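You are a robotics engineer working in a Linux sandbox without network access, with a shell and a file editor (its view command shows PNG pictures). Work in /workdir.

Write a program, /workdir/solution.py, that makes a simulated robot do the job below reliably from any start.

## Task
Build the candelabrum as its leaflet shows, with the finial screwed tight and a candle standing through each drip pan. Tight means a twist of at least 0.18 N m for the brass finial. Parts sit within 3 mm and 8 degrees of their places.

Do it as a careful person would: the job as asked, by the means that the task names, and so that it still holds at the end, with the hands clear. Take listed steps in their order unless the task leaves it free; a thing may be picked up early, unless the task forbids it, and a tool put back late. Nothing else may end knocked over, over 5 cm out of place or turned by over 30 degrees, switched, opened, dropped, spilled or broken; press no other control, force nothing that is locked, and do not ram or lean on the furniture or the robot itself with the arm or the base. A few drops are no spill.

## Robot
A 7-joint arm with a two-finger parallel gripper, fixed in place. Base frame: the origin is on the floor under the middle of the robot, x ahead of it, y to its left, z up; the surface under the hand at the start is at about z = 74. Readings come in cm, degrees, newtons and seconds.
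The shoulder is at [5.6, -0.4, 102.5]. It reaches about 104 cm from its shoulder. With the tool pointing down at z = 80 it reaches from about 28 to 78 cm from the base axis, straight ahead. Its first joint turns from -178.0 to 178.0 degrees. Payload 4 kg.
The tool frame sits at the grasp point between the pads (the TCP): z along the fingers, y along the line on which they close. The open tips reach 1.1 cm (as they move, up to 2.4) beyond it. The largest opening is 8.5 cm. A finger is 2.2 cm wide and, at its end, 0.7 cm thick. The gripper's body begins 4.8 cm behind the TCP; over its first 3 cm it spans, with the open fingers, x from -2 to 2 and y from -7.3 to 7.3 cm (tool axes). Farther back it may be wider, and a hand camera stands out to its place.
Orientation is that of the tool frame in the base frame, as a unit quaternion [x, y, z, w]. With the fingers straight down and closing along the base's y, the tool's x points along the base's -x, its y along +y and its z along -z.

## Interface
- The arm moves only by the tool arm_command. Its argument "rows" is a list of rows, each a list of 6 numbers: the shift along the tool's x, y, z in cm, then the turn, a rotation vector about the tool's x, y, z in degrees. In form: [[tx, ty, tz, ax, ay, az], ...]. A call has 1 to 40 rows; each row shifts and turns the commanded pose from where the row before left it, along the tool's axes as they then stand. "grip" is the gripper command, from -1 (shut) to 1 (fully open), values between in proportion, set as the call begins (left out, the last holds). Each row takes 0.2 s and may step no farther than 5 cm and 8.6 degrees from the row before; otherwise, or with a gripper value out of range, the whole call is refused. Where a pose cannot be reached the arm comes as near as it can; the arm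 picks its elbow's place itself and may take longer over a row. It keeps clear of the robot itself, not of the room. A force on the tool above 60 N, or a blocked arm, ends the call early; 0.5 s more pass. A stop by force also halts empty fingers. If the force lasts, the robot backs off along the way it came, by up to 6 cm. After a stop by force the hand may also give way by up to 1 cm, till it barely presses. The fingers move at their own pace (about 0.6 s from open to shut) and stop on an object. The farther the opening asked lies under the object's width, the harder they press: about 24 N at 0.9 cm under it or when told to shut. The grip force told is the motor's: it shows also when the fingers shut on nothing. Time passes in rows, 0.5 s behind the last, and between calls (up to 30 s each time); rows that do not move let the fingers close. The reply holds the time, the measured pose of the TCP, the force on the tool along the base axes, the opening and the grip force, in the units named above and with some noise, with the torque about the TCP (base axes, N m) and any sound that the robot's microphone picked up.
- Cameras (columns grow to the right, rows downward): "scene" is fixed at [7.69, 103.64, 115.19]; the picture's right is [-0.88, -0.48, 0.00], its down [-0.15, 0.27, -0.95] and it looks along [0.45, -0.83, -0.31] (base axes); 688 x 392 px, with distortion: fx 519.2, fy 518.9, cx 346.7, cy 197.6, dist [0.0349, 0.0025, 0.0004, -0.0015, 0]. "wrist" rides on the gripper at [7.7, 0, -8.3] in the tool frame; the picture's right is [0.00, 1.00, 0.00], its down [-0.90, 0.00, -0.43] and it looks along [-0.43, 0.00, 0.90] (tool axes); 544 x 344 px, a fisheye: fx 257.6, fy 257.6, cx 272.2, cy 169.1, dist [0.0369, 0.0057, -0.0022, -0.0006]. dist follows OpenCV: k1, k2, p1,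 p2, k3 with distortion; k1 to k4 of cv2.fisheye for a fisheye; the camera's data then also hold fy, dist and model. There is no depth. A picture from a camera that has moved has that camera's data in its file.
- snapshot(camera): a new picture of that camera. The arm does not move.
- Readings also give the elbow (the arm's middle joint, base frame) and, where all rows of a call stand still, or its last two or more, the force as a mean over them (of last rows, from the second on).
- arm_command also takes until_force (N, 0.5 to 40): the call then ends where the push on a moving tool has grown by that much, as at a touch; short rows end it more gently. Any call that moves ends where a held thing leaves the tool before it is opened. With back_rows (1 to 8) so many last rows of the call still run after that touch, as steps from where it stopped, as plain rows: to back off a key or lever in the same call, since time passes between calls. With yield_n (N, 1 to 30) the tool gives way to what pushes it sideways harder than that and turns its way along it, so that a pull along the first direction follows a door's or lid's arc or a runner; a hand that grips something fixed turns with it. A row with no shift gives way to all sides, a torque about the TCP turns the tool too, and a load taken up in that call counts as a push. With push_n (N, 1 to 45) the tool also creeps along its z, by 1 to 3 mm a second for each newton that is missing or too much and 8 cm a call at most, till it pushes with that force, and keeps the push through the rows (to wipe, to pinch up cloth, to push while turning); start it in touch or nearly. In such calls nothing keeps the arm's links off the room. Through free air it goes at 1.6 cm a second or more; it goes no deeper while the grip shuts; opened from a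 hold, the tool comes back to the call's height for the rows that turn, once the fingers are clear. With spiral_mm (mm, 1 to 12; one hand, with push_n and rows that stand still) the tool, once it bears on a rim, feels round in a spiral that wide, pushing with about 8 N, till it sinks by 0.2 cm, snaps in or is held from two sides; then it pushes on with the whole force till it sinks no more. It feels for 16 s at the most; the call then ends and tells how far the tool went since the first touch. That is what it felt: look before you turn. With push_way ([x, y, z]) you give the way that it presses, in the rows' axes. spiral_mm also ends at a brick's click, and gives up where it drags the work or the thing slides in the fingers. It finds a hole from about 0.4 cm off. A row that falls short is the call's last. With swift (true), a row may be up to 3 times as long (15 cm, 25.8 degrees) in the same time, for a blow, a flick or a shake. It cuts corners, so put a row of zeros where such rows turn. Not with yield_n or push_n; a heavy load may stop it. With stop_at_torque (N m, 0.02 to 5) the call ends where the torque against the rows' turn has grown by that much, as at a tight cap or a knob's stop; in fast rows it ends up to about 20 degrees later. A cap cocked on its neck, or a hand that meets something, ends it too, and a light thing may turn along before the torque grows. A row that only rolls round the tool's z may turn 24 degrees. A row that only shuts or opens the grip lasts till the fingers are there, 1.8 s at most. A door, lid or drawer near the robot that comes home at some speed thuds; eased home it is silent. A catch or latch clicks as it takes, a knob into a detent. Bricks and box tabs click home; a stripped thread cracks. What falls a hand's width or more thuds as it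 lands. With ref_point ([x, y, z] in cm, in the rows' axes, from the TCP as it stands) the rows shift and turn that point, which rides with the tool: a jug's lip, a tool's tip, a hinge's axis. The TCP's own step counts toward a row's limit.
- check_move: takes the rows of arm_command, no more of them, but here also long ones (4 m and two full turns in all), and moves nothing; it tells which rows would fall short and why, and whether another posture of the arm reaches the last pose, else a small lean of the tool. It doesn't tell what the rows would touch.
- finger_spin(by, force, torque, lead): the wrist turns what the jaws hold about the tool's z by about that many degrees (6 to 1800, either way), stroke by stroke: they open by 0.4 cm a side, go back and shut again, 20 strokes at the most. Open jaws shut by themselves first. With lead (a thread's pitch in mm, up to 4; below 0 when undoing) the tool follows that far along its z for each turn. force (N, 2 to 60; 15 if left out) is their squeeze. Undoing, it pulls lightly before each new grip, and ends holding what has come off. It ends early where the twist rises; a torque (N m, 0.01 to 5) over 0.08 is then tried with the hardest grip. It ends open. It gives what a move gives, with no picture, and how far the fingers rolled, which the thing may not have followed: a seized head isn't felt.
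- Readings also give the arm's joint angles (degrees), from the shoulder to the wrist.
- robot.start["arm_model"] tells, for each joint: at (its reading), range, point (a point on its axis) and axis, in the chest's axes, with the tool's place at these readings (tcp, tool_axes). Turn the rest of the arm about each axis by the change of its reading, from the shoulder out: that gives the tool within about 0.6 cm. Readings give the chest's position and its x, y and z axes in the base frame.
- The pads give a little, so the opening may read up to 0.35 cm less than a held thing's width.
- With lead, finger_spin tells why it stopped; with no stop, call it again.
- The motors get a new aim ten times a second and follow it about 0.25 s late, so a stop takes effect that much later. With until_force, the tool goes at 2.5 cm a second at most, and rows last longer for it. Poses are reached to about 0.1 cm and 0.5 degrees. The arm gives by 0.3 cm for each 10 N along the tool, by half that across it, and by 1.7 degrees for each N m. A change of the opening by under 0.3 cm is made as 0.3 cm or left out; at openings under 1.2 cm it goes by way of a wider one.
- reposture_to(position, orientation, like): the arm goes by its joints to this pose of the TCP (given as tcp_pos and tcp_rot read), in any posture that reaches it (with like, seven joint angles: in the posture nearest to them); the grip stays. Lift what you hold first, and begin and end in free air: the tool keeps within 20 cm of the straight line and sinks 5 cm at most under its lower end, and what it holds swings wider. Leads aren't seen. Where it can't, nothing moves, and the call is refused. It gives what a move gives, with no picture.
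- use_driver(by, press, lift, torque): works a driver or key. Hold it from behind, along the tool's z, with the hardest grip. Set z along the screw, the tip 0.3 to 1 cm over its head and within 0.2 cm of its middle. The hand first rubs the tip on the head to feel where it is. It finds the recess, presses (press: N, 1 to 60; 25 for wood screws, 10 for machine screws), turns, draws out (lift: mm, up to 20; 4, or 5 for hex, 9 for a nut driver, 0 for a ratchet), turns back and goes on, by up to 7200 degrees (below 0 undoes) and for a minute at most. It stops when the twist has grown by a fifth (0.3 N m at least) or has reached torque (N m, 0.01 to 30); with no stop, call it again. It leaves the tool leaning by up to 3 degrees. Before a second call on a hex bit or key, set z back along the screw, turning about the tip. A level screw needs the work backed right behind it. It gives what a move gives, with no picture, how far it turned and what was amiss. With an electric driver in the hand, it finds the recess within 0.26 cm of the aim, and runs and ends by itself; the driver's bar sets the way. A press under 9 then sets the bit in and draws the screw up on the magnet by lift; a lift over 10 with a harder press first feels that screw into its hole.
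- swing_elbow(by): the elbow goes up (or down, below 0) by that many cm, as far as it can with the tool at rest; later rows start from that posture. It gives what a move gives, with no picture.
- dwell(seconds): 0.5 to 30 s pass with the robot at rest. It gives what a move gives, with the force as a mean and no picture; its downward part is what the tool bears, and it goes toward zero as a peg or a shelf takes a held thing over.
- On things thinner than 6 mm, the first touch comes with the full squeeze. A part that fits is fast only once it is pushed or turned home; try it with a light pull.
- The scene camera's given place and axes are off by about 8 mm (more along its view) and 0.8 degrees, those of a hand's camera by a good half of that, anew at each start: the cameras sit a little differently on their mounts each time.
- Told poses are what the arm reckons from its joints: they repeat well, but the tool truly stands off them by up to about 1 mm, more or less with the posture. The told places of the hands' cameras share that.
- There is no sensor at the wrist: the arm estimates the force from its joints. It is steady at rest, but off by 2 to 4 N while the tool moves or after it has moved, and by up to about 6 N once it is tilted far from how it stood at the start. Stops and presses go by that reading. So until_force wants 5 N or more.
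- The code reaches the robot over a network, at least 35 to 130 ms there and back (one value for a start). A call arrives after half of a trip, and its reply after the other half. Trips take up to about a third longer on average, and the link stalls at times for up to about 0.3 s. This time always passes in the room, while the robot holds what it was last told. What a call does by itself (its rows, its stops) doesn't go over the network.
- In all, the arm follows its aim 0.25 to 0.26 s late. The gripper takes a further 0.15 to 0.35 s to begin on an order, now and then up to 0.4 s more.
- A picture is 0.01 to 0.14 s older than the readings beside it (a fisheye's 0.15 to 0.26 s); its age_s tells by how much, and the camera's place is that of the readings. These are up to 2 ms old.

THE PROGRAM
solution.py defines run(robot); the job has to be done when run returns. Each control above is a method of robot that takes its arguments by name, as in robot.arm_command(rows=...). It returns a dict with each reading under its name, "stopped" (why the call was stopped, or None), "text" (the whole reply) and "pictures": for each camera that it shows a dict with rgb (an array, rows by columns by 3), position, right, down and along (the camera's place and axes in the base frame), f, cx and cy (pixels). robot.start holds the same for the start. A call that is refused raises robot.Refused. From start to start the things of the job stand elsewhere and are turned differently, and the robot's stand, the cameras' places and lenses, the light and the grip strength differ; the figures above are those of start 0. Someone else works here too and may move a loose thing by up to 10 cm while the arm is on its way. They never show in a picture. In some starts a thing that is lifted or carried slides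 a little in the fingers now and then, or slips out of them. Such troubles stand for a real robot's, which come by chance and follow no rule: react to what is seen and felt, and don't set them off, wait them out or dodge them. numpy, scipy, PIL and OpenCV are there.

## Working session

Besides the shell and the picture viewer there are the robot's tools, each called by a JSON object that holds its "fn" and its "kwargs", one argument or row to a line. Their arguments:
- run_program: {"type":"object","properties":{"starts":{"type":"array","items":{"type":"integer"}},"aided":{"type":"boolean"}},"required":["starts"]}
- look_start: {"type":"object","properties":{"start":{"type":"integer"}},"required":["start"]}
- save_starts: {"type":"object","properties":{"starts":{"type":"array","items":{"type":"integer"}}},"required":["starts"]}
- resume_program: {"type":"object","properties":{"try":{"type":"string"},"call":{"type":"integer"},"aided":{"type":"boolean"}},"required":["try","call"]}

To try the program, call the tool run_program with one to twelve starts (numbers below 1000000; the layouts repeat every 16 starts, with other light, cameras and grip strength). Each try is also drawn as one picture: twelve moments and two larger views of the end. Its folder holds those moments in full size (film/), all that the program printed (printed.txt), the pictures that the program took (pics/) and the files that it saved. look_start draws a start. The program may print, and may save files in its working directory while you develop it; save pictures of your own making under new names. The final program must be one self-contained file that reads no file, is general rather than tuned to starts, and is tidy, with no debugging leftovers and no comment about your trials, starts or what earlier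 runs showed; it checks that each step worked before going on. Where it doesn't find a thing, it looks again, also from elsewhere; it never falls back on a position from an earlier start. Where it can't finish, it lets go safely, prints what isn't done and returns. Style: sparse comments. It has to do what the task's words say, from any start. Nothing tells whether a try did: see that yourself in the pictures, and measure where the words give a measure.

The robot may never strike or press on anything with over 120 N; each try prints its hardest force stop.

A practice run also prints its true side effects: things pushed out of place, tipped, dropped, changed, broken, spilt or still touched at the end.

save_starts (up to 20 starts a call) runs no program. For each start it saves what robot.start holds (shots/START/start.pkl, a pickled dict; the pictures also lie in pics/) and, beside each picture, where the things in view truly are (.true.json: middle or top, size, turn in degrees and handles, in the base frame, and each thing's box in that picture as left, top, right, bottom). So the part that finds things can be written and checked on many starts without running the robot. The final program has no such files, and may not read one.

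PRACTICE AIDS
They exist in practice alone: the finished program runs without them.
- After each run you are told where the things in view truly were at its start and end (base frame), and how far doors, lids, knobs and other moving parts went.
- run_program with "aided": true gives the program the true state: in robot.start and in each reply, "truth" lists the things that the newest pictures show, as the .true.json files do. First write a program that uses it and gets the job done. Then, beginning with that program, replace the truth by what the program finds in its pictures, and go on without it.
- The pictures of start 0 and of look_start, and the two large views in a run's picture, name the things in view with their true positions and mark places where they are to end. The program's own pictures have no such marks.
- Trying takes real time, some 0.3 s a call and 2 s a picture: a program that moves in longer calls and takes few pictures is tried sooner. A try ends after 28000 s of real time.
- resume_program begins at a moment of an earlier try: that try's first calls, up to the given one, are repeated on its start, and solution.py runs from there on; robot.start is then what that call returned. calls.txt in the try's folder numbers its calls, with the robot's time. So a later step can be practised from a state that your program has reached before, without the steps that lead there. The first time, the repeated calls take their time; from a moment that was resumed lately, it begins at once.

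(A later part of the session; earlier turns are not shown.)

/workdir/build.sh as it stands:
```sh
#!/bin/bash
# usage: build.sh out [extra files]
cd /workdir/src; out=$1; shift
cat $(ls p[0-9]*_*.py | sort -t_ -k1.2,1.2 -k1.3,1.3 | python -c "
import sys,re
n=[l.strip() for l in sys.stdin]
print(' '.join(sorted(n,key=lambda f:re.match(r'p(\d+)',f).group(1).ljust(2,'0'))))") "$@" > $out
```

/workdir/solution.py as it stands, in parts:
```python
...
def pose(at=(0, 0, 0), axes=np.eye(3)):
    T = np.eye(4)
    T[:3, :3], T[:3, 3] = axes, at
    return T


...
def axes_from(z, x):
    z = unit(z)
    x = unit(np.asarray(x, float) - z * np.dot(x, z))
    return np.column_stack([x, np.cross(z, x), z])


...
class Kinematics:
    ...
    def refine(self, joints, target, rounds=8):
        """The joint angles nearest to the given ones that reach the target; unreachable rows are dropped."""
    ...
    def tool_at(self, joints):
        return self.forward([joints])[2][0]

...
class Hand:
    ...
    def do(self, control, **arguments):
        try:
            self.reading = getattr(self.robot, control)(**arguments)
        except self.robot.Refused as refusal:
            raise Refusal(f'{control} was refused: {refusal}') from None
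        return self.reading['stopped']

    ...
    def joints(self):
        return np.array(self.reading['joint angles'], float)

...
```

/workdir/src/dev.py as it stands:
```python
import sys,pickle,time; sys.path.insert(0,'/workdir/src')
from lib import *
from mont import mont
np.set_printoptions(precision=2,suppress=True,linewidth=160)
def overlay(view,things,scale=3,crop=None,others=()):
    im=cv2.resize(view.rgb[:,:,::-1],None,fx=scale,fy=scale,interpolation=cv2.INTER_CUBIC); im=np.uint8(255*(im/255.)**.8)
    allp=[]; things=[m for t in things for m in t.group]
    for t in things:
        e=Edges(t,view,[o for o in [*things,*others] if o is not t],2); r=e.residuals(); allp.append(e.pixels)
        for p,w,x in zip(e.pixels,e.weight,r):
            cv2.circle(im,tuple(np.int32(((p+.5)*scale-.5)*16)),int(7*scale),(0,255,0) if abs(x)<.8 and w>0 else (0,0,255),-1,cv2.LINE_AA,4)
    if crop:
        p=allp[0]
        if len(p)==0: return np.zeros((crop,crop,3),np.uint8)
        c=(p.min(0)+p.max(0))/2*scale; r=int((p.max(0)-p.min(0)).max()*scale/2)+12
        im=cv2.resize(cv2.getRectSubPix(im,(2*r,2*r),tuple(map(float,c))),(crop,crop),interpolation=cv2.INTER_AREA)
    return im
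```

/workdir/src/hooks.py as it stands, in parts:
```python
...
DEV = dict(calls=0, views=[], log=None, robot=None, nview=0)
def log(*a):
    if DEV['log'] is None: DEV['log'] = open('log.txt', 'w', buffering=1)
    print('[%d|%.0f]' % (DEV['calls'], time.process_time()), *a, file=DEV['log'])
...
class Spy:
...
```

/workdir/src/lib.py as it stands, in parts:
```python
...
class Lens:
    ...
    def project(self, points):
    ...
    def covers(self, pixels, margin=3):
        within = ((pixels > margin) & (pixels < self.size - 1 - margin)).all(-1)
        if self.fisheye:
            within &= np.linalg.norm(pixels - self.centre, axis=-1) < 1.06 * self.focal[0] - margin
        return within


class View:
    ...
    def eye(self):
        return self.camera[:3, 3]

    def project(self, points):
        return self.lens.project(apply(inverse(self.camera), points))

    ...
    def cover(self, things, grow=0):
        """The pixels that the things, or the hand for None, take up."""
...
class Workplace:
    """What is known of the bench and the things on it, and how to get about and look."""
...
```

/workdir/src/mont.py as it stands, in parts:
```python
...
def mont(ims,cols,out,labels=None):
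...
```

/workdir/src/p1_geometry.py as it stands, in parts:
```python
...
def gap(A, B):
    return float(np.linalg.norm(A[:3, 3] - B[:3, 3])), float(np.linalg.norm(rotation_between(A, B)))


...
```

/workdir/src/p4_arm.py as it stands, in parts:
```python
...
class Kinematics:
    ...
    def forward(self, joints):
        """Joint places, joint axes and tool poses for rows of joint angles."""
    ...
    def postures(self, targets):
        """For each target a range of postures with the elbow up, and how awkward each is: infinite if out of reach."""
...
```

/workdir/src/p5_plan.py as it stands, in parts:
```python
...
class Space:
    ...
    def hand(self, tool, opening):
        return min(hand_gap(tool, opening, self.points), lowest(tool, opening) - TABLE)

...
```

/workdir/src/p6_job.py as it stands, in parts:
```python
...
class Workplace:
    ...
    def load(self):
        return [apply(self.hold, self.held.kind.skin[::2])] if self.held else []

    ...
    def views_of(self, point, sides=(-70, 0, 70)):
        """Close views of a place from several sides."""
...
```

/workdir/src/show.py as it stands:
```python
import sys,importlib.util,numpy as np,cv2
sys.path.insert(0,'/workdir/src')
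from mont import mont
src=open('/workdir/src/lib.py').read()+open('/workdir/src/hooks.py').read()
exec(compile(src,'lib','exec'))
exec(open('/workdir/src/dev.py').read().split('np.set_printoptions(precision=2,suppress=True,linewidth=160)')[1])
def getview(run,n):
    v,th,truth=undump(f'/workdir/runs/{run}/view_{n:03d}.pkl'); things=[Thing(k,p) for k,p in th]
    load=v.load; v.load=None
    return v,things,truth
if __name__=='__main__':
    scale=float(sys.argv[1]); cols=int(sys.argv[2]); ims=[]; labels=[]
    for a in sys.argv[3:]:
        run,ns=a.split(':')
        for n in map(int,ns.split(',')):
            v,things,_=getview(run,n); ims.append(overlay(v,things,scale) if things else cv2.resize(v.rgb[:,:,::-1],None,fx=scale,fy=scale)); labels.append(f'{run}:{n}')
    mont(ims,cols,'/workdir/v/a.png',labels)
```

{"fn": "run_program", "kwargs": {
  "starts": [8,9,10,11,12,13,14,15],
  "aided": true
}}

```text
start 8: the program ran to its end; ended at 152 s after 99 calls; force stops 0; side effects: none; picture: runs/009_start8/film.png
truly, at the start (base frame, cm): marble base middle [66.4, 14.6, 83.7], turned -15.0 degrees; blue glass stem middle [53.2, 1.5, 77.3], turned 92.0 degrees; brass arm hub middle [44.7, 3.6, 75.6], turned 140.0 degrees; blue glass crown middle [80.9, 3.5, 76.0], turned 62.0 degrees; brass candle arm middle [42.4, 37.5, 75.1], turned -13.0 degrees; glass drip pan middle [58.0, -21.4, 75.0], turned -172.0 degrees; short yellow candle middle [53.0, 29.8, 80.7], turned -85.0 degrees; brass candle arm middle [54.2, 39.7, 77.5], turned -91.0 degrees; glass drip pan middle [48.8, -16.5, 75.0], turned -37.0 degrees; short yellow candle middle [59.0, 30.2, 80.7], turned -85.0 degrees; brass candle arm middle [50.7, 28.3, 75.2], turned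 -74.0 degrees; glass drip pan middle [59.6, -8.6, 75.0], turned -81.0 degrees; short yellow candle middle [65.0, 30.7, 80.7], turned -85.0 degrees; brass candle arm middle [63.0, 39.6, 77.5], turned 28.0 degrees; glass drip pan middle [74.1, -17.4, 75.0], turned 14.0 degrees; short yellow candle middle [70.9, 31.2, 80.7], turned -85.0 degrees
truly, at the end (base frame, cm): marble base middle [66.4, 14.6, 83.7], turned -15.0 degrees; blue glass stem middle [53.2, 1.5, 77.3], turned 92.0 degrees; brass arm hub middle [44.7, 3.6, 75.6], turned 140.0 degrees; blue glass crown middle [80.9, 3.5, 76.0], turned 62.0 degrees; brass candle arm middle [42.4, 37.5, 75.1], turned -13.0 degrees; glass drip pan middle [58.0, -21.4, 75.0], turned -172.0 degrees; short yellow candle middle [53.0, 29.8, 80.7], turned -85.0 degrees; brass candle arm middle [54.2, 39.7, 77.5], turned -91.0 degrees; glass drip pan middle [48.8, -16.5, 75.0], turned -37.0 degrees; short yellow candle middle [59.0, 30.2, 80.7], turned -85.0 degrees; brass candle arm middle [50.7, 28.3, 75.2], turned -74.0 degrees; glass drip pan middle [59.6, -8.6, 75.0], turned -81.0 degrees; short yellow candle middle [65.0, 30.7, 80.7], turned -85.0 degrees; brass candle arm middle [63.0, 39.6, 77.5], turned 28.0 degrees; glass drip pan middle [74.1, -17.4, 75.0], turned 14.0 degrees; short yellow candle middle [70.9, 31.2, 80.7], turned -85.0 degrees

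start 9: the program ran to its end; ended at 142 s after 94 calls; force stops 0; side effects: none; picture: runs/009_start9/film.png
truly, at the start (base frame, cm): marble base middle [67.7, 24.4, 83.7], turned 169.0 degrees; blue glass stem middle [53.2, 27.0, 77.3], turned 138.0 degrees; brass arm hub middle [54.4, 7.1, 75.6], turned -131.0 degrees; blue glass crown middle [70.9, -15.8, 76.0], turned 7.0 degrees; brass candle arm middle [33.5, 55.4, 75.1], turned 120.0 degrees; glass drip pan middle [40.3, 21.9, 75.0], turned -121.0 degrees; short yellow candle middle [41.8, 43.0, 80.7], turned -98.0 degrees; brass candle arm middle [60.8, 50.1, 75.9], turned 76.0 degrees; glass drip pan middle [35.2, 5.4, 75.0], turned -103.0 degrees; short yellow candle middle [47.8, 42.2, 80.7], turned -98.0 degrees; brass candle arm middle [80.8, 57.7, 76.7], turned 143.0 degrees; glass drip pan middle [81.7, 4.2, 75.0], turned 78.0 degrees; short yellow candle middle [53.7, 41.4, 80.7], turned -98.0 degrees; brass candle arm middle [68.8, 41.7, 75.1], turned 173.0 degrees; glass drip pan middle [60.4, -13.7, 75.0], turned -109.0 degrees; short yellow candle middle [59.7, 40.5, 80.7], turned -98.0 degrees
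truly, at the end (base frame, cm): marble base middle [67.7, 24.4, 83.7], turned 169.0 degrees; blue glass stem middle [53.2, 27.0, 77.3], turned 138.0 degrees; brass arm hub middle [54.4, 7.1, 75.6], turned -131.0 degrees; blue glass crown middle [70.9, -15.8, 76.0], turned 7.0 degrees; brass candle arm middle [33.5, 55.4, 75.1], turned 120.0 degrees; glass drip pan middle [40.3, 21.9, 75.0], turned -121.0 degrees; short yellow candle middle [41.8, 43.0, 80.7], turned -98.0 degrees; brass candle arm middle [60.8, 50.1, 75.9], turned 76.0 degrees; glass drip pan middle [35.2, 5.4, 75.0], turned -103.0 degrees; short yellow candle middle [47.8, 42.2, 80.7], turned -98.0 degrees; brass candle arm middle [80.8, 57.7, 76.7], turned 143.0 degrees; glass drip pan middle [81.7, 4.2, 75.0], turned 78.0 degrees; short yellow candle middle [53.7, 41.4, 80.7], turned -98.0 degrees; brass candle arm middle [68.8, 41.7, 75.1], turned 173.0 degrees; glass drip pan middle [60.4, -13.7, 75.0], turned -109.0 degrees; short yellow candle middle [59.7, 40.5, 80.7], turned -98.0 degrees

start 10: the program ran to its end; ended at 145 s after 87 calls; force stops 0; side effects: none; picture: runs/009_start10/film.png
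truly, at the start (base frame, cm): marble base middle [60.0, -11.9, 83.7], turned 175.0 degrees; blue glass stem middle [41.0, 3.4, 77.3], turned 96.0 degrees; brass arm hub middle [66.6, 7.9, 75.6], turned -166.0 degrees; blue glass crown middle [64.4, -27.7, 76.0], turned 111.0 degrees; brass candle arm middle [56.9, 12.9, 76.7], turned -112.0 degrees; glass drip pan middle [41.7, -5.0, 75.0], turned -77.0 degrees; short yellow candle middle [52.2, 22.9, 80.7], turned -92.0 degrees; brass candle arm middle [54.5, 30.9, 75.9], turned -44.0 degrees; glass drip pan middle [40.0, -19.6, 75.0], turned -65.0 degrees; short yellow candle middle [58.2, 22.7, 80.7], turned -92.0 degrees; brass candle arm middle [41.1, 32.6, 76.7], turned 136.0 degrees; glass drip pan middle [76.3, -33.8, 75.0], turned 18.0 degrees; short yellow candle middle [64.2, 22.5, 80.7], turned -92.0 degrees; brass candle arm middle [70.7, 33.2, 77.5], turned -23.0 degrees; glass drip pan middle [54.7, -41.4, 75.0], turned 12.0 degrees; short yellow candle middle [70.2, 22.3, 80.7], turned -92.0 degrees
truly, at the end (base frame, cm): marble base middle [60.0, -11.9, 83.7], turned 175.0 degrees; blue glass stem middle [41.0, 3.4, 77.3], turned 96.0 degrees; brass arm hub middle [66.6, 7.9, 75.6], turned -166.0 degrees; blue glass crown middle [64.4, -27.7, 76.0], turned 111.0 degrees; brass candle arm middle [56.9, 12.9, 76.7], turned -112.0 degrees; glass drip pan middle [41.7, -5.0, 75.0], turned -77.0 degrees; short yellow candle middle [52.2, 22.9, 80.7], turned -92.0 degrees; brass candle arm middle [54.5, 30.9, 75.9], turned -44.0 degrees; glass drip pan middle [40.0, -19.6, 75.0], turned -65.0 degrees; short yellow candle middle [58.2, 22.7, 80.7], turned -92.0 degrees; brass candle arm middle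 [41.1, 32.6, 76.7], turned 136.0 degrees; glass drip pan middle [76.3, -33.8, 75.0], turned 18.0 degrees; short yellow candle middle [64.2, 22.5, 80.7], turned -92.0 degrees; brass candle arm middle [70.7, 33.2, 77.5], turned -23.0 degrees; glass drip pan middle [54.7, -41.4, 75.0], turned 12.0 degrees; short yellow candle middle [70.2, 22.3, 80.7], turned -92.0 degrees

start 11: the program ran to its end; ended at 152 s after 90 calls; force stops 0; side effects: none; picture: runs/009_start11/film.png
truly, at the start (base frame, cm): marble base middle [68.8, -13.7, 83.7], turned 174.0 degrees; blue glass stem middle [39.4, -9.4, 77.3], turned -71.0 degrees; brass arm hub middle [56.4, -26.5, 75.6], turned 165.0 degrees; blue glass crown middle [64.8, -43.0, 76.0], turned -147.0 degrees; brass candle arm middle [55.9, -1.0, 76.7], turned -11.0 degrees; glass drip pan middle [43.5, -19.0, 75.0], turned -135.0 degrees; short yellow candle middle [56.4, 7.6, 80.7], turned -96.0 degrees; brass candle arm middle [68.9, 13.8, 77.5], turned -132.0 degrees; glass drip pan middle [81.2, -46.9, 75.0], turned 62.0 degrees; short yellow candle middle [62.4, 7.0, 80.7], turned -96.0 degrees; brass candle arm middle [40.4, 11.9, 75.1], turned -11.0 degrees; glass drip pan middle [41.7, -48.3, 75.0], turned 145.0 degrees; short yellow candle middle [68.3, 6.3, 80.7], turned -96.0 degrees; brass candle arm middle [79.3, 18.0, 77.0], turned 60.0 degrees; glass drip pan middle [53.1, -40.6, 75.0], turned 88.0 degrees; short yellow candle middle [74.3, 5.7, 80.7], turned -96.0 degrees
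truly, at the end (base frame, cm): marble base middle [68.8, -13.7, 83.7], turned 174.0 degrees; blue glass stem middle [39.4, -9.4, 77.3], turned -71.0 degrees; brass arm hub middle [56.4, -26.5, 75.6], turned 165.0 degrees; blue glass crown middle [64.8, -43.0, 76.0], turned -147.0 degrees; brass candle arm middle [55.9, -1.0, 76.7], turned -11.0 degrees; glass drip pan middle [43.5, -19.0, 75.0], turned -135.0 degrees; short yellow candle middle [56.4, 7.6, 80.7], turned -96.0 degrees; brass candle arm middle [68.9, 13.8, 77.5], turned -132.0 degrees; glass drip pan middle [81.2, -46.9, 75.0], turned 62.0 degrees; short yellow candle middle [62.4, 7.0, 80.7], turned -96.0 degrees; brass candle arm middle [40.4, 11.9, 75.1], turned -11.0 degrees; glass drip pan middle [41.7, -48.3, 75.0], turned 145.0 degrees; short yellow candle middle [68.3, 6.3, 80.7], turned -96.0 degrees; brass candle arm middle [79.3, 18.0, 77.0], turned 60.0 degrees; glass drip pan middle [53.1, -40.6, 75.0], turned 88.0 degrees; short yellow candle middle [74.3, 5.7, 80.7], turned -96.0 degrees

start 12: the program ran to its end; ended at 153 s after 89 calls; force stops 0; side effects: none; picture: runs/009_start12/film.png
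truly, at the start (base frame, cm): marble base middle [64.4, -28.3, 83.7], turned -80.0 degrees; blue glass stem middle [60.3, -54.0, 77.3], turned 139.0 degrees; brass arm hub middle [50.0, -35.3, 75.6], turned 20.0 degrees; blue glass crown middle [37.4, -54.3, 76.0], turned -94.0 degrees; brass candle arm middle [47.7, 4.8, 77.0], turned 118.0 degrees; glass drip pan middle [34.5, -62.9, 75.0], turned 31.0 degrees; short yellow candle middle [51.2, -6.1, 80.7], turned -88.0 degrees; brass candle arm middle [45.4, -20.0, 76.7], turned 52.0 degrees; glass drip pan middle [45.9, -61.3, 75.0], turned 114.0 degrees; short yellow candle middle [57.2, -5.9, 80.7], turned -88.0 degrees; brass candle arm middle [62.8, 6.2, 78.5], turned -88.0 degrees; glass drip pan middle [81.1, -60.9, 75.0], turned -1.0 degrees; short yellow candle middle [63.2, -5.7, 80.7], turned -88.0 degrees; brass candle arm middle [76.5, 10.4, 75.1], turned -148.0 degrees; glass drip pan middle [56.0, -64.3, 75.0], turned 77.0 degrees; short yellow candle middle [69.2, -5.6, 80.7], turned -88.0 degrees
truly, at the end (base frame, cm): marble base middle [64.4, -28.3, 83.7], turned -80.0 degrees; blue glass stem middle [60.3, -54.0, 77.3], turned 139.0 degrees; brass arm hub middle [50.0, -35.3, 75.6], turned 20.0 degrees; blue glass crown middle [37.4, -54.3, 76.0], turned -94.0 degrees; brass candle arm middle [47.7, 4.8, 77.0], turned 118.0 degrees; glass drip pan middle [34.5, -62.9, 75.0], turned 31.0 degrees; short yellow candle middle [51.2, -6.1, 80.7], turned -88.0 degrees; brass candle arm middle [45.4, -20.0, 76.7], turned 52.0 degrees; glass drip pan middle [45.9, -61.3, 75.0], turned 114.0 degrees; short yellow candle middle [57.2, -5.9, 80.7], turned -88.0 degrees; brass candle arm middle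 [62.8, 6.2, 78.5], turned -88.0 degrees; glass drip pan middle [81.1, -60.9, 75.0], turned -1.0 degrees; short yellow candle middle [63.2, -5.7, 80.7], turned -88.0 degrees; brass candle arm middle [76.5, 10.4, 75.1], turned -148.0 degrees; glass drip pan middle [56.0, -64.3, 75.0], turned 77.0 degrees; short yellow candle middle [69.2, -5.6, 80.7], turned -88.0 degrees

start 13: the program ran to its end; ended at 152 s after 95 calls; force stops 0; side effects: none; picture: runs/009_start13/film.png
truly, at the start (base frame, cm): marble base middle [43.6, 6.1, 83.7], turned -173.0 degrees; blue glass stem middle [58.3, 13.7, 77.3], turned -104.0 degrees; brass arm hub middle [71.3, 15.9, 75.6], turned -75.0 degrees; blue glass crown middle [75.2, -21.5, 76.0], turned -17.0 degrees; brass candle arm middle [69.9, 29.8, 75.1], turned -76.0 degrees; glass drip pan middle [44.5, -17.6, 75.0], turned 94.0 degrees; short yellow candle middle [53.3, 40.9, 80.7], turned -98.0 degrees; brass candle arm middle [56.4, 48.2, 75.9], turned -21.0 degrees; glass drip pan middle [46.2, -7.5, 75.0], turned 82.0 degrees; short yellow candle middle [59.2, 40.1, 80.7], turned -98.0 degrees; brass candle arm middle [45.5, 41.5, 76.7], turned -76.0 degrees; glass drip pan middle [56.6, -23.4, 75.0], turned 170.0 degrees; short yellow candle middle [65.1, 39.2, 80.7], turned -98.0 degrees; brass candle arm middle [78.1, 41.8, 76.2], turned 167.0 degrees; glass drip pan middle [67.2, -2.7, 75.0], turned 90.0 degrees; short yellow candle middle [71.1, 38.3, 80.7], turned -98.0 degrees
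truly, at the end (base frame, cm): marble base middle [43.6, 6.1, 83.7], turned -173.0 degrees; blue glass stem middle [58.3, 13.7, 77.3], turned -104.0 degrees; brass arm hub middle [71.3, 15.9, 75.6], turned -75.0 degrees; blue glass crown middle [75.2, -21.5, 76.0], turned -17.0 degrees; brass candle arm middle [69.9, 29.8, 75.1], turned -76.0 degrees; glass drip pan middle [44.5, -17.6, 75.0], turned 94.0 degrees; short yellow candle middle [53.3, 40.9, 80.7], turned -98.0 degrees; brass candle arm middle [56.4, 48.2, 75.9], turned -21.0 degrees; glass drip pan middle [46.2, -7.5, 75.0], turned 82.0 degrees; short yellow candle middle [59.2, 40.1, 80.7], turned -98.0 degrees; brass candle arm middle [45.5, 41.5, 76.7], turned -76.0 degrees; glass drip pan middle [56.6, -23.4, 75.0], turned 170.0 degrees; short yellow candle middle [65.1, 39.2, 80.7], turned -98.0 degrees; brass candle arm middle [78.1, 41.8, 76.2], turned 167.0 degrees; glass drip pan middle [67.2, -2.7, 75.0], turned 90.0 degrees; short yellow candle middle [71.1, 38.3, 80.7], turned -98.0 degrees

start 14: the program ran to its end; ended at 143 s after 87 calls; force stops 0; side effects: none; picture: runs/009_start14/film.png
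truly, at the start (base frame, cm): marble base middle [61.2, 11.8, 83.7], turned -93.0 degrees; blue glass stem middle [42.7, 17.3, 77.3], turned 86.0 degrees; brass arm hub middle [58.7, -13.8, 75.6], turned -105.0 degrees; blue glass crown middle [46.0, 4.8, 76.0], turned 160.0 degrees; brass candle arm middle [50.6, 53.4, 75.5], turned -14.0 degrees; glass drip pan middle [65.8, -4.1, 75.0], turned 126.0 degrees; short yellow candle middle [52.2, 41.0, 80.7], turned -107.0 degrees; brass candle arm middle [63.0, 45.1, 77.5], turned 149.0 degrees; glass drip pan middle [56.7, -4.6, 75.0], turned -167.0 degrees; short yellow candle middle [57.9, 39.3, 80.7], turned -107.0 degrees; brass candle arm middle [58.5, 28.2, 76.7], turned -78.0 degrees; glass drip pan middle [81.0, -21.8, 75.0], turned 134.0 degrees; short yellow candle middle [63.7, 37.6, 80.7], turned -107.0 degrees; brass candle arm middle [74.0, 20.0, 76.7], turned -75.0 degrees; glass drip pan middle [73.3, 5.8, 75.0], turned 140.0 degrees; short yellow candle middle [69.4, 35.9, 80.7], turned -107.0 degrees
truly, at the end (base frame, cm): marble base middle [61.2, 11.8, 83.7], turned -93.0 degrees; blue glass stem middle [42.7, 17.3, 77.3], turned 86.0 degrees; brass arm hub middle [58.7, -13.8, 75.6], turned -105.0 degrees; blue glass crown middle [46.0, 4.8, 76.0], turned 160.0 degrees; brass candle arm middle [50.6, 53.4, 75.5], turned -14.0 degrees; glass drip pan middle [65.8, -4.1, 75.0], turned 126.0 degrees; short yellow candle middle [52.2, 41.0, 80.7], turned -107.0 degrees; brass candle arm middle [63.0, 45.1, 77.5], turned 149.0 degrees; glass drip pan middle [56.7, -4.6, 75.0], turned -167.0 degrees; short yellow candle middle [57.9, 39.3, 80.7], turned -107.0 degrees; brass candle arm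 middle [58.5, 28.2, 76.7], turned -78.0 degrees; glass drip pan middle [81.0, -21.8, 75.0], turned 134.0 degrees; short yellow candle middle [63.7, 37.6, 80.7], turned -107.0 degrees; brass candle arm middle [74.0, 20.0, 76.7], turned -75.0 degrees; glass drip pan middle [73.3, 5.8, 75.0], turned 140.0 degrees; short yellow candle middle [69.4, 35.9, 80.7], turned -107.0 degrees

start 15: the program ran to its end; ended at 174 s after 107 calls; force stops 0; side effects: none; picture: runs/009_start15/film.png
truly, at the start (base frame, cm): marble base middle [55.1, -14.5, 83.7], turned -118.0 degrees; blue glass stem middle [50.3, -39.5, 77.3], turned -78.0 degrees; brass arm hub middle [35.0, -35.3, 75.6], turned 135.0 degrees; blue glass crown middle [72.1, -11.3, 76.0], turned -90.0 degrees; brass candle arm middle [44.4, 13.2, 76.7], turned -84.0 degrees; glass drip pan middle [63.7, -41.4, 75.0], turned -170.0 degrees; short yellow candle middle [50.2, 20.7, 80.7], turned -95.0 degrees; brass candle arm middle [41.6, 41.1, 76.7], turned -90.0 degrees; glass drip pan middle [52.1, -29.0, 75.0], turned -78.0 degrees; short yellow candle middle [56.2, 20.2, 80.7], turned -95.0 degrees; brass candle arm middle [64.7, 12.3, 75.3], turned -65.0 degrees; glass drip pan middle [69.9, -28.6, 75.0], turned -109.0 degrees; short yellow candle middle [62.2, 19.7, 80.7], turned -95.0 degrees; brass candle arm middle [78.9, 34.0, 75.1], turned 125.0 degrees; glass drip pan middle [28.0, -12.6, 75.0], turned 127.0 degrees; short yellow candle middle [68.1, 19.2, 80.7], turned -95.0 degrees
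truly, at the end (base frame, cm): marble base middle [55.1, -14.5, 83.7], turned -118.0 degrees; blue glass stem middle [50.3, -39.5, 77.3], turned -78.0 degrees; brass arm hub middle [35.0, -35.3, 75.6], turned 135.0 degrees; blue glass crown middle [72.1, -11.3, 76.0], turned -90.0 degrees; brass candle arm middle [44.4, 13.2, 76.7], turned -84.0 degrees; glass drip pan middle [63.7, -41.4, 75.0], turned -170.0 degrees; short yellow candle middle [50.2, 20.7, 80.7], turned -95.0 degrees; brass candle arm middle [41.6, 41.1, 76.7], turned -90.0 degrees; glass drip pan middle [52.1, -29.0, 75.0], turned -78.0 degrees; short yellow candle middle [56.2, 20.2, 80.7], turned -95.0 degrees; brass candle arm middle [64.7, 12.3, 75.3], turned -65.0 degrees; glass drip pan middle [69.9, -28.6, 75.0], turned -109.0 degrees; short yellow candle middle [62.2, 19.7, 80.7], turned -95.0 degrees; brass candle arm middle [78.9, 34.0, 75.1], turned 125.0 degrees; glass drip pan middle [28.0, -12.6, 75.0], turned 127.0 degrees; short yellow candle middle [68.1, 19.2, 80.7], turned -95.0 degrees
```

```bash
cd /workdir
cd runs; grep -c REFUSED 00[89]*/log.txt | tr '\n' ' '; echo; grep -h REFUSED 00[89]*/log.txt | head; ls 008_start0 | tr '\n' ' '; for d in 00[89]*; do ls $d/view_* | wc -l; done | tr '\n' ' '
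cd ../src; ../build.sh lib.py; cat > t7.py <<'E'
from show import *
import glob
def rundir(s): return ('008' if s<8 else '009')+f'_start{s}'
def loadrun(s):
    run=rundir(s); n=len(glob.glob(f'/workdir/runs/{run}/view_*.pkl'))
    data=[getview(run,k) for k in range(1,n+1)]
    views=[d[0] for d in data]; lens=views[0].lens; lens.error=np.eye(4)
    w=np.median([v.wood for v in views[:10]],0)
    for v in views: v.lens=lens; v.wood=w
    truth={}
    for d in data:
        for t in d[2]: truth[(t['name'],tuple(t['centre']))]=t
    return views,list(truth.values())
if __name__=='__main__':
    ims=[];lab=[]
    for s in map(int,sys.argv[1:]):
        views,truth=loadrun(s)
        for t in truth:
            if 'candle arm' in t['name']:
                c=np.array(t['centre']); vs=[v for v in views if v.lens.covers(v.project(c),50) and not v.cover([None],15)[tuple(np.int32(v.project(c))[::-1])]]
                v=min(vs,key=lambda v:np.linalg.norm(v.eye-c)-0.3*np.linalg.norm((v.eye-c)[:2])); r=int(9*257/np.linalg.norm(c-v.eye))
                im=cv2.resize(cv2.getRectSubPix(np.ascontiguousarray(v.rgb[:,:,::-1]),(2*r,2*r),tuple(v.project(c))),(190,190),interpolation=cv2.INTER_CUBIC); ims.append(np.uint8(255*(im/255.)**.7)); lab.append(f"{s}: t{t['tilt']}")
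    mont(ims,8,'/workdir/v/a.png',lab)
E
python t7.py 0 1 2 3 4 5 6 7 8 9 10 11 12 13 14 15 && echo ok
```

```text
008_start0/log.txt:0 008_start1/log.txt:0 008_start2/log.txt:0 008_start3/log.txt:5 008_start4/log.txt:7 008_start5/log.txt:2 008_start6/log.txt:0 008_start7/log.txt:15 009_start10/log.txt:0 009_start11/log.txt:0 009_start12/log.txt:0 009_start13/log.txt:5 009_start14/log.txt:0 009_start15/log.txt:10 009_start8/log.txt:5 009_start9/log.txt:5 
[84|3] REFUSED reposture_to it found no way there; nothing moved
[85|3] REFUSED reposture_to it found no way there; nothing moved
[86|3] REFUSED reposture_to it found no way there; nothing moved
[86|3] REFUSED reposture_to it found no way there; nothing moved
[87|3] REFUSED reposture_to it found no way there; nothing moved
[40|3] REFUSED reposture_to it found no way there; nothing moved
[40|3] REFUSED reposture_to it found no way there; nothing moved
[81|4] REFUSED reposture_to it found no way there; nothing moved
[83|4] REFUSED reposture_to it found no way there; nothing moved
[84|4] REFUSED reposture_to it found no way there; nothing moved
calls.txt film film.png log.txt pics printed.txt solution.py view_001.pkl view_002.pkl view_003.pkl view_004.pkl view_005.pkl view_006.pkl view_007.pkl view_008.pkl view_009.pkl view_010.pkl view_011.pkl view_012.pkl view_013.pkl view_014.pkl view_015.pkl view_016.pkl view_017.pkl view_018.pkl view_019.pkl view_020.pkl view_021.pkl view_022.pkl view_023.pkl view_024.pkl view_025.pkl 25 25 25 24 23 24 25 22 25 25 25 24 25 23 24 24 ok
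```

View /workdir/v/a.png

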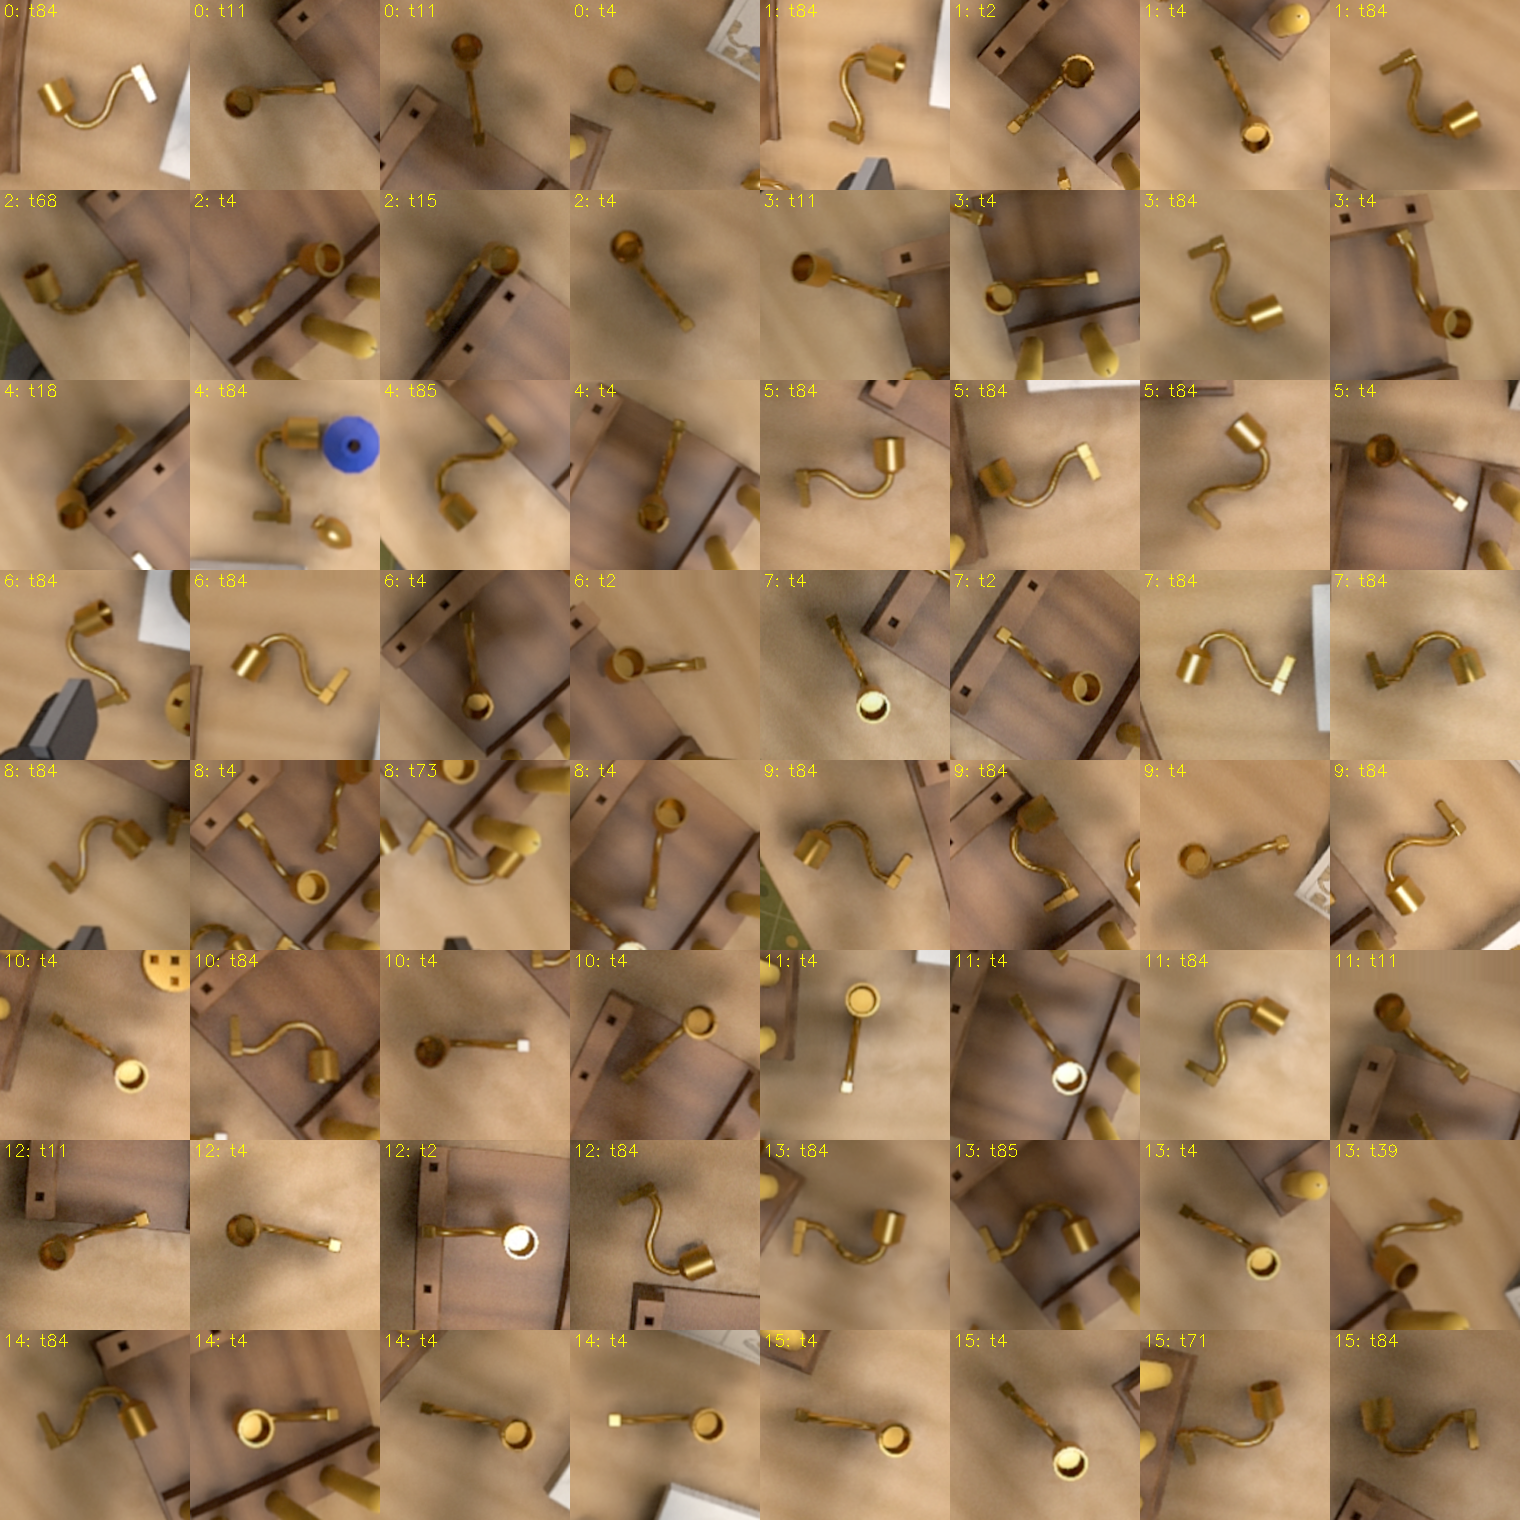

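```bash
cd /workdir/runs; grep -B3 -A3 REFUSED 008_start4/log.txt | cut -c1-170 | sed 's/F \[.*g 0.[0-9]//' | head -40;  grep -B2 -A2 REFUSED 008_start5/log.txt | cut -c1-170 | sed 's/F \[.*g 0.[0-9]//'
```

```text
[37|3]     repost {} t55 [40.2  16.23 97.73]    [ 82.  10.  66. 116. -14.  48.  16.]
[39|3]   look 12
[40|3]     repost {} t60 [37.87 16.52 98.44]    [112.   3.  86. 120.   1.  45. -38.]
[40|3] REFUSED reposture_to it found no way there; nothing moved
[40|3] REFUSED reposture_to it found no way there; nothing moved
[40|3] arm views (np.float64(58.0), np.float64(18.0), np.float64(75.0))
[41|3]     repost {} t65 [44.98 18.59 99.72]    [  94.   13.   56.  119.   33.   37. -116.]
[43|3]   look 13
--
[78|4]     repost {} t137 [36.11 48.63 97.66]    [57. 30. -1. 80.  0. 58. -0.]
[80|4]   look 23
[81|4]     repost {} t142 [31.33 45.94 98.76]    [ 86.  22.  19.  96.  16.  47. -56.]
[81|4] REFUSED reposture_to it found no way there; nothing moved
[82|4]     repost {} t143 [ 29.79  44.92 101.12]    [ 94.  17.  24. 102.  22.  44. -75.]
[83|4]     repost {} t145 [ 28.33  43.94 101.41]    [105.  15.  33. 107.  25.  40. -93.]
[83|4] REFUSED reposture_to it found no way there; nothing moved
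[84|4]     repost {} t148 [ 27.61  43.44 106.6 ]    [ 106.    5.   32.  109.   28.   39. -102.]
[84|4] REFUSED reposture_to it found no way there; nothing moved
[85|4]     repost {} t149 [ 27.25  43.16 115.19]    [ 112.   -8.   37.  109.   28.   38. -105.]
[85|4] REFUSED reposture_to it found no way there; nothing moved
[86|4]     repost {} t151 [ 27.09  43.07 130.15]    [ 116.  -21.   38.  101.   23.   37. -102.]
[87|4]     repost {} t152 [ 27.01  42.96 124.84]    [ 116.  -20.   40.  105.   23.   35. -104.]
[87|4] REFUSED reposture_to it found no way there; nothing moved
[84|3]   look 24
[85|4]     repost {} t143 [39.65 11.78 98.52]    [ 52.   0.  31. 121.   4.  44. -42.]
[85|4] REFUSED reposture_to it found no way there; nothing moved
[86|4]     repost {} t145 [ 38.9   11.82 105.89]    [ 72. -22.  52. 123.   2.  44. -49.]
[87|4]     repost {} t148 [ 38.2   11.82 107.49]    [ 97. -71.  77. 124.   4.  43. -61.]
[88|4]     repost {} t155 [ 37.36  11.78 105.31]    [125.  66.  99. 126.   7.  42. -73.]
[88|4] REFUSED reposture_to it found no way there; nothing moved
```

```bash
cd /workdir/runs; grep -h -A1 -B1 "reposture" 008_start4/calls.txt | head -0; sed -n 38,44p 008_start4/calls.txt; cd ../src; cat > t8.py <<'E'
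from t7 import *
class R:
    def __init__(s,n): s.start=pickle.load(open(f'../shots/{n}/start.pkl','rb'))
for s in (3,4,5,7,8,9,13,15):
    views,truth=loadrun(s)
    w=Workplace(R(s)); w.hand.reading['opening']=8.5
    w.view_from=lambda tools:tools
    got=[v.tool for v in views]
    pts=[np.round(t['centre']) for t in truth if 'candle arm' in t['name']]+[np.array([*t['centre'][:2],80.]) for t in truth if 'marble' in t['name']]
    for c in pts:
        for tool in w.views_of(c):
            ok=min(gap(tool,g)[0]+gap(tool,g)[1]/5 for g in got)<2
            if not ok:
                j,cost=w.arm.postures(tool); j=j[0][cost[0].argmin()]; P=w.arm.forward([j])[0][0]
                print(s,'MISSED',tool[:3,3],'z',tool[:3,2],'x',tool[:3,0],j.round(),'wrist',P[5],'elbow',P[3])
E
python t8.py
```

```text
38 56.1 s dwell
39 56.2 s snapshot
40 59.7 s reposture_to
41 65.0 s reposture_to
42 66.1 s dwell
43 66.2 s snapshot
44 69.9 s reposture_to
3 MISSED [27.54 52.15 99.75] z [ 0.52  0.27 -0.81] x [ 0.85 -0.2   0.48] [  83.   24.    0.   97.   43.   45. -117.] wrist [ 11.32  43.71 124.77] elbow [  8.64  16.87 140.92]
4 MISSED [26.96 42.92 99.75] z [ 0.54  0.23 -0.81] x [ 0.84 -0.27  0.48] [  83.   15.    0.  111.   46.   45. -126.] wrist [ 10.13  35.75 124.78] elbow [  7.77  10.39 143.22]
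4 MISSED [35.27 16.55 99.11] z [ 0.4  -0.07 -0.91] x [ 0.64 -0.69  0.33] [141.  11. 104. 125.  11.  42. -90.] wrist [ 22.83  20.59 127.14] elbow [  0.17   6.4  143.68]
5 MISSED [36.65 11.77 99.11] z [ 0.39 -0.12 -0.91] x [ 0.54 -0.77  0.33] [139.  11. 110. 126.  11.  42. -90.] wrist [ 24.79  17.55 127.14] elbow [  0.33   6.72 143.67]
7 MISSED [ 0.39 47.61 99.75] z [ 0.33  0.49 -0.81] x [0.85 0.23 0.48] [ 116.   15.    0.  111.   46.   45. -126.] wrist [ -9.89  32.47 124.79] elbow [  1.83   9.83 143.19]
7 MISSED [ 8.8  55.84 99.75] z [ 0.4   0.43 -0.81] x [0.87 0.1  0.48] [ 103.   23.    0.   98.   43.   45. -118.] wrist [ -3.66  42.45 124.79] elbow [  2.88  16.39 141.11]
7 MISSED [28.39 44.36 99.75] z [ 0.54  0.23 -0.81] x [ 0.83 -0.27  0.48] [  82.   17.    0.  108.   46.   45. -125.] wrist [ 11.48  37.37 124.79] elbow [  8.32  11.81 142.81]
8 MISSED [30.12 32.54 99.75] z [ 0.58  0.12 -0.81] x [ 0.76 -0.43  0.48] [  78.    7.    0.  122.   48.   47. -133.] wrist [ 12.18  28.92 124.78] elbow [  7.56   4.67 144.26]
9 MISSED [24.15 46.4  99.75] z [ 0.52  0.28 -0.81] x [ 0.85 -0.2   0.48] [  87.   17.    0.  108.   46.   45. -124.] wrist [  7.98  37.85 124.78] elbow [  7.19  12.08 142.77]
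13 MISSED [34.72 37.12 99.75] z [ 0.58  0.12 -0.81] x [ 0.76 -0.43  0.48] [  72.   14.    0.  113.   47.   45. -127.] wrist [ 16.79  33.55 124.78] elbow [  9.58   9.26 143.38]
15 MISSED [37.02 12.91 99.11] z [ 0.39 -0.11 -0.91] x [ 0.56 -0.76  0.33] [135.  11. 105. 125.  10.  42. -90.] wrist [ 25.12  18.33 127.14] elbow [  0.89   7.02 143.68]
15 MISSED [30.93 35.67 99.75] z [ 0.57  0.14 -0.81] x [ 0.78 -0.4   0.48] [  77.   10.    0.  118.   48.   45. -131.] wrist [ 13.14  31.37 124.78] elbow [  8.17   6.94 143.93]
```

```bash
cd /workdir/runs; cat 00[689]*/log.txt | grep " repost " | python -c "
import sys,re,numpy as np
J=np.array([[float(x) for x in re.findall(r'\[([^\]]*)\]',l)[-1].split()] for l in sys.stdin])
np.set_printoptions(linewidth=150,suppress=True)
print(J[np.argsort(J[:,6])[:22]]); print(J[np.argsort(-J[:,6])[:8]])
"
```

```text
[[ 108.    0.    9.  129.   47.   50. -138.]
 [  19.    3.    3.  126.   48.   48. -136.]
 [  69.    5.   -0.  124.   48.   47. -135.]
 [  32.    5.    1.  124.   48.   47. -135.]
 [  63.    7.    0.  121.   48.   46. -133.]
 [  -3.   23.  -33.  103.   58.   54. -132.]
 [ 126.   47.   80.  123.   52.   64. -131.]
 [  60.   12.    0.  115.   48.   45. -129.]
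 [  59.   12.    0.  114.   47.   45. -128.]
 [-107.   14. -131.  131.   40.   56. -127.]
 [ -56.   19.  -80.  116.   46.   53. -126.]
 [  54.   15.    1.  111.   46.   45. -126.]
 [  83.   16.    0.  109.   46.   44. -125.]
 [  78.   15.   -0.  110.   46.   44. -125.]
 [ -74.   12. -125.  129.   40.   55. -124.]
 [ 155.    8.   86.  128.   38.   40. -124.]
 [ -20.   20.   -2.  104.   45.   45. -122.]
 [ 160.   10.   94.  128.   35.   39. -121.]
 [ -66.    9. -105.  125.   39.   52. -121.]
 [  96.   11.   60.  122.   35.   38. -118.]
 [  98.   12.   58.  120.   33.   38. -117.]
 [  65.   11.   61.  122.   34.   38. -117.]]
[[-131.   38.  -18.   61.  -18.  106.  140.]
 [-132.   50.  -19.   65.  -17.  106.  140.]
 [   2.    2.   -3.  127.  -47.   49.  138.]
 [ -44.    8.    3.  120.  -48.   47.  132.]
 [-111.    8.   -2.  121.  -48.   46.  132.]
 [  19.   10.   -1.  118.  -47.   45.  131.]
 [ 102.   11.  113.  126.  -40.   57.  128.]
 [ -66.   12.  -90.  128.  -32.   42.  125.]]
```

```bash
cd /workdir/src; cat > x3.py <<'E'
def run(robot):
    robot = DEV['robot'] = Spy(robot)
    w = Workplace(robot); hand = w.hand; arm = w.arm
    def att(j, like=True):
        j = np.array(j, float); tool = arm.tool_at(j)
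        try:
            hand.do('reposture_to', position=tool[:3, 3].tolist(), orientation=Rotation.from_matrix(tool[:3, :3]).as_quat().tolist(), **(dict(like=j.tolist()) if like else {}))
            log('OK', j.round(), like, hand.joints.round()); return True
        except Refusal: log('NO', j.round(), like); return False
    att([0, 20, 0, 100, 0, 60, 90]); att([57, 30, -1, 80, 0, 58, 0]); att([86, 22, 19, 96, 16, 47, -56])
    T = pose((26.96, 42.92, 99.75), axes_from([0.54, 0.23, -0.81], [0.84, -0.27, 0.48]))
    js, cs = arm.postures(T)
    for k in range(9):
        j = arm.refine([js[0, k]], T)[0]
        if att(j): att([86, 22, 19, 96, 16, 47, -56])
E
../build.sh ../solution.py hooks.py x3.py
```

```text
(no output)
```

{"fn": "run_program", "kwargs": {
  "starts": [4],
  "aided": true
}}

```text
start 4: the program ran to its end; ended at 82 s after 19 calls; force stops 0; side effects: none; picture: runs/010_start4/film.png
truly, at the start (base frame, cm): marble base middle [41.7, 16.9, 83.7], turned -73.0 degrees; blue glass stem middle [64.7, -12.8, 77.3], turned 66.0 degrees; brass arm hub middle [53.8, -28.9, 75.6], turned 5.0 degrees; blue glass crown middle [62.4, 13.3, 76.0], turned -24.0 degrees; brass candle arm middle [36.8, 50.2, 76.6], turned -162.0 degrees; glass drip pan middle [28.0, -2.7, 75.0], turned -23.0 degrees; short yellow candle middle [39.4, 30.2, 80.7], turned -79.0 degrees; brass candle arm middle [57.9, 18.1, 75.1], turned 19.0 degrees; glass drip pan middle [57.1, 1.5, 75.0], turned 71.0 degrees; short yellow candle middle [45.3, 31.4, 80.7], turned -79.0 degrees; brass candle arm middle [31.8, 37.0, 75.4], turned -172.0 degrees; glass drip pan middle [50.5, -8.8, 75.0], turned 143.0 degrees; short yellow candle middle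 [51.2, 32.6, 80.7], turned -79.0 degrees; brass candle arm middle [53.4, 41.4, 77.5], turned -155.0 degrees; glass drip pan middle [63.9, -28.4, 75.0], turned -106.0 degrees; short yellow candle middle [57.1, 33.8, 80.7], turned -79.0 degrees
truly, at the end (base frame, cm): marble base middle [41.7, 16.9, 83.7], turned -73.0 degrees; blue glass stem middle [64.7, -12.8, 77.3], turned 66.0 degrees; brass arm hub middle [53.8, -28.9, 75.6], turned 5.0 degrees; blue glass crown middle [62.4, 13.3, 76.0], turned -24.0 degrees; brass candle arm middle [36.8, 50.2, 76.6], turned -162.0 degrees; glass drip pan middle [28.0, -2.7, 75.0], turned -23.0 degrees; short yellow candle middle [39.4, 30.2, 80.7], turned -79.0 degrees; brass candle arm middle [57.9, 18.1, 75.1], turned 19.0 degrees; glass drip pan middle [57.1, 1.5, 75.0], turned 71.0 degrees; short yellow candle middle [45.3, 31.4, 80.7], turned -79.0 degrees; brass candle arm middle [31.8, 37.0, 75.4], turned -172.0 degrees; glass drip pan middle [50.5, -8.8, 75.0], turned 143.0 degrees; short yellow candle middle [51.2, 32.6, 80.7], turned -79.0 degrees; brass candle arm middle [53.4, 41.4, 77.5], turned -155.0 degrees; glass drip pan middle [63.9, -28.4, 75.0], turned -106.0 degrees; short yellow candle middle [57.1, 33.8, 80.7], turned -79.0 degrees
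```

```bash
cd /workdir/runs; grep -E "OK|NO" 010_start4/log.txt | grep -v "86.  22."
```

```text
[1|1] OK [  0.  20.   0. 100.   0.  60.  90.] True [  1.  20.   2. 100.  -1.  60.  91.]
[2|1] OK [57. 30. -1. 80.  0. 58.  0.] True [57. 30. -0. 80. -0. 58.  0.]
[4|1] OK [  83.   15.    0.  111.   46.   45. -126.] True [  83.   15.    0.  111.   46.   45. -126.]
[5|1] NO [ 118.   17.   44.  112.   29.   36. -110.] True
[6|1] OK [  50.   20.  -43.  110.   60.   56. -138.] True [  50.   20.  -43.  110.   60.   56. -137.]
[7|1] NO [134.  25.  71. 113.   4.  33. -86.] True
[8|1] OK [  36.   29.  -67.  110.   70.   69. -145.] True [  38.   27.  -63.  110.   68.   66. -143.]
[10|1] OK [140.  38.  88. 113. -27.  37. -57.] True [140.  37.  88. 113. -26.  36. -57.]
[12|1] OK [  31.   41.  -83.  110.   78.   84. -150.] True [  32.   38.  -80.  110.   76.   80. -149.]
[14|1] OK [139.  50. 101. 113. -48.  48. -37.] True [139.  49. 100. 113. -47.  47. -38.]
[16|1] OK [  32.   53.  -96.  110.   85.  100. -152.] True [  32.   49.  -92.  110.   83.   95. -152.]
```

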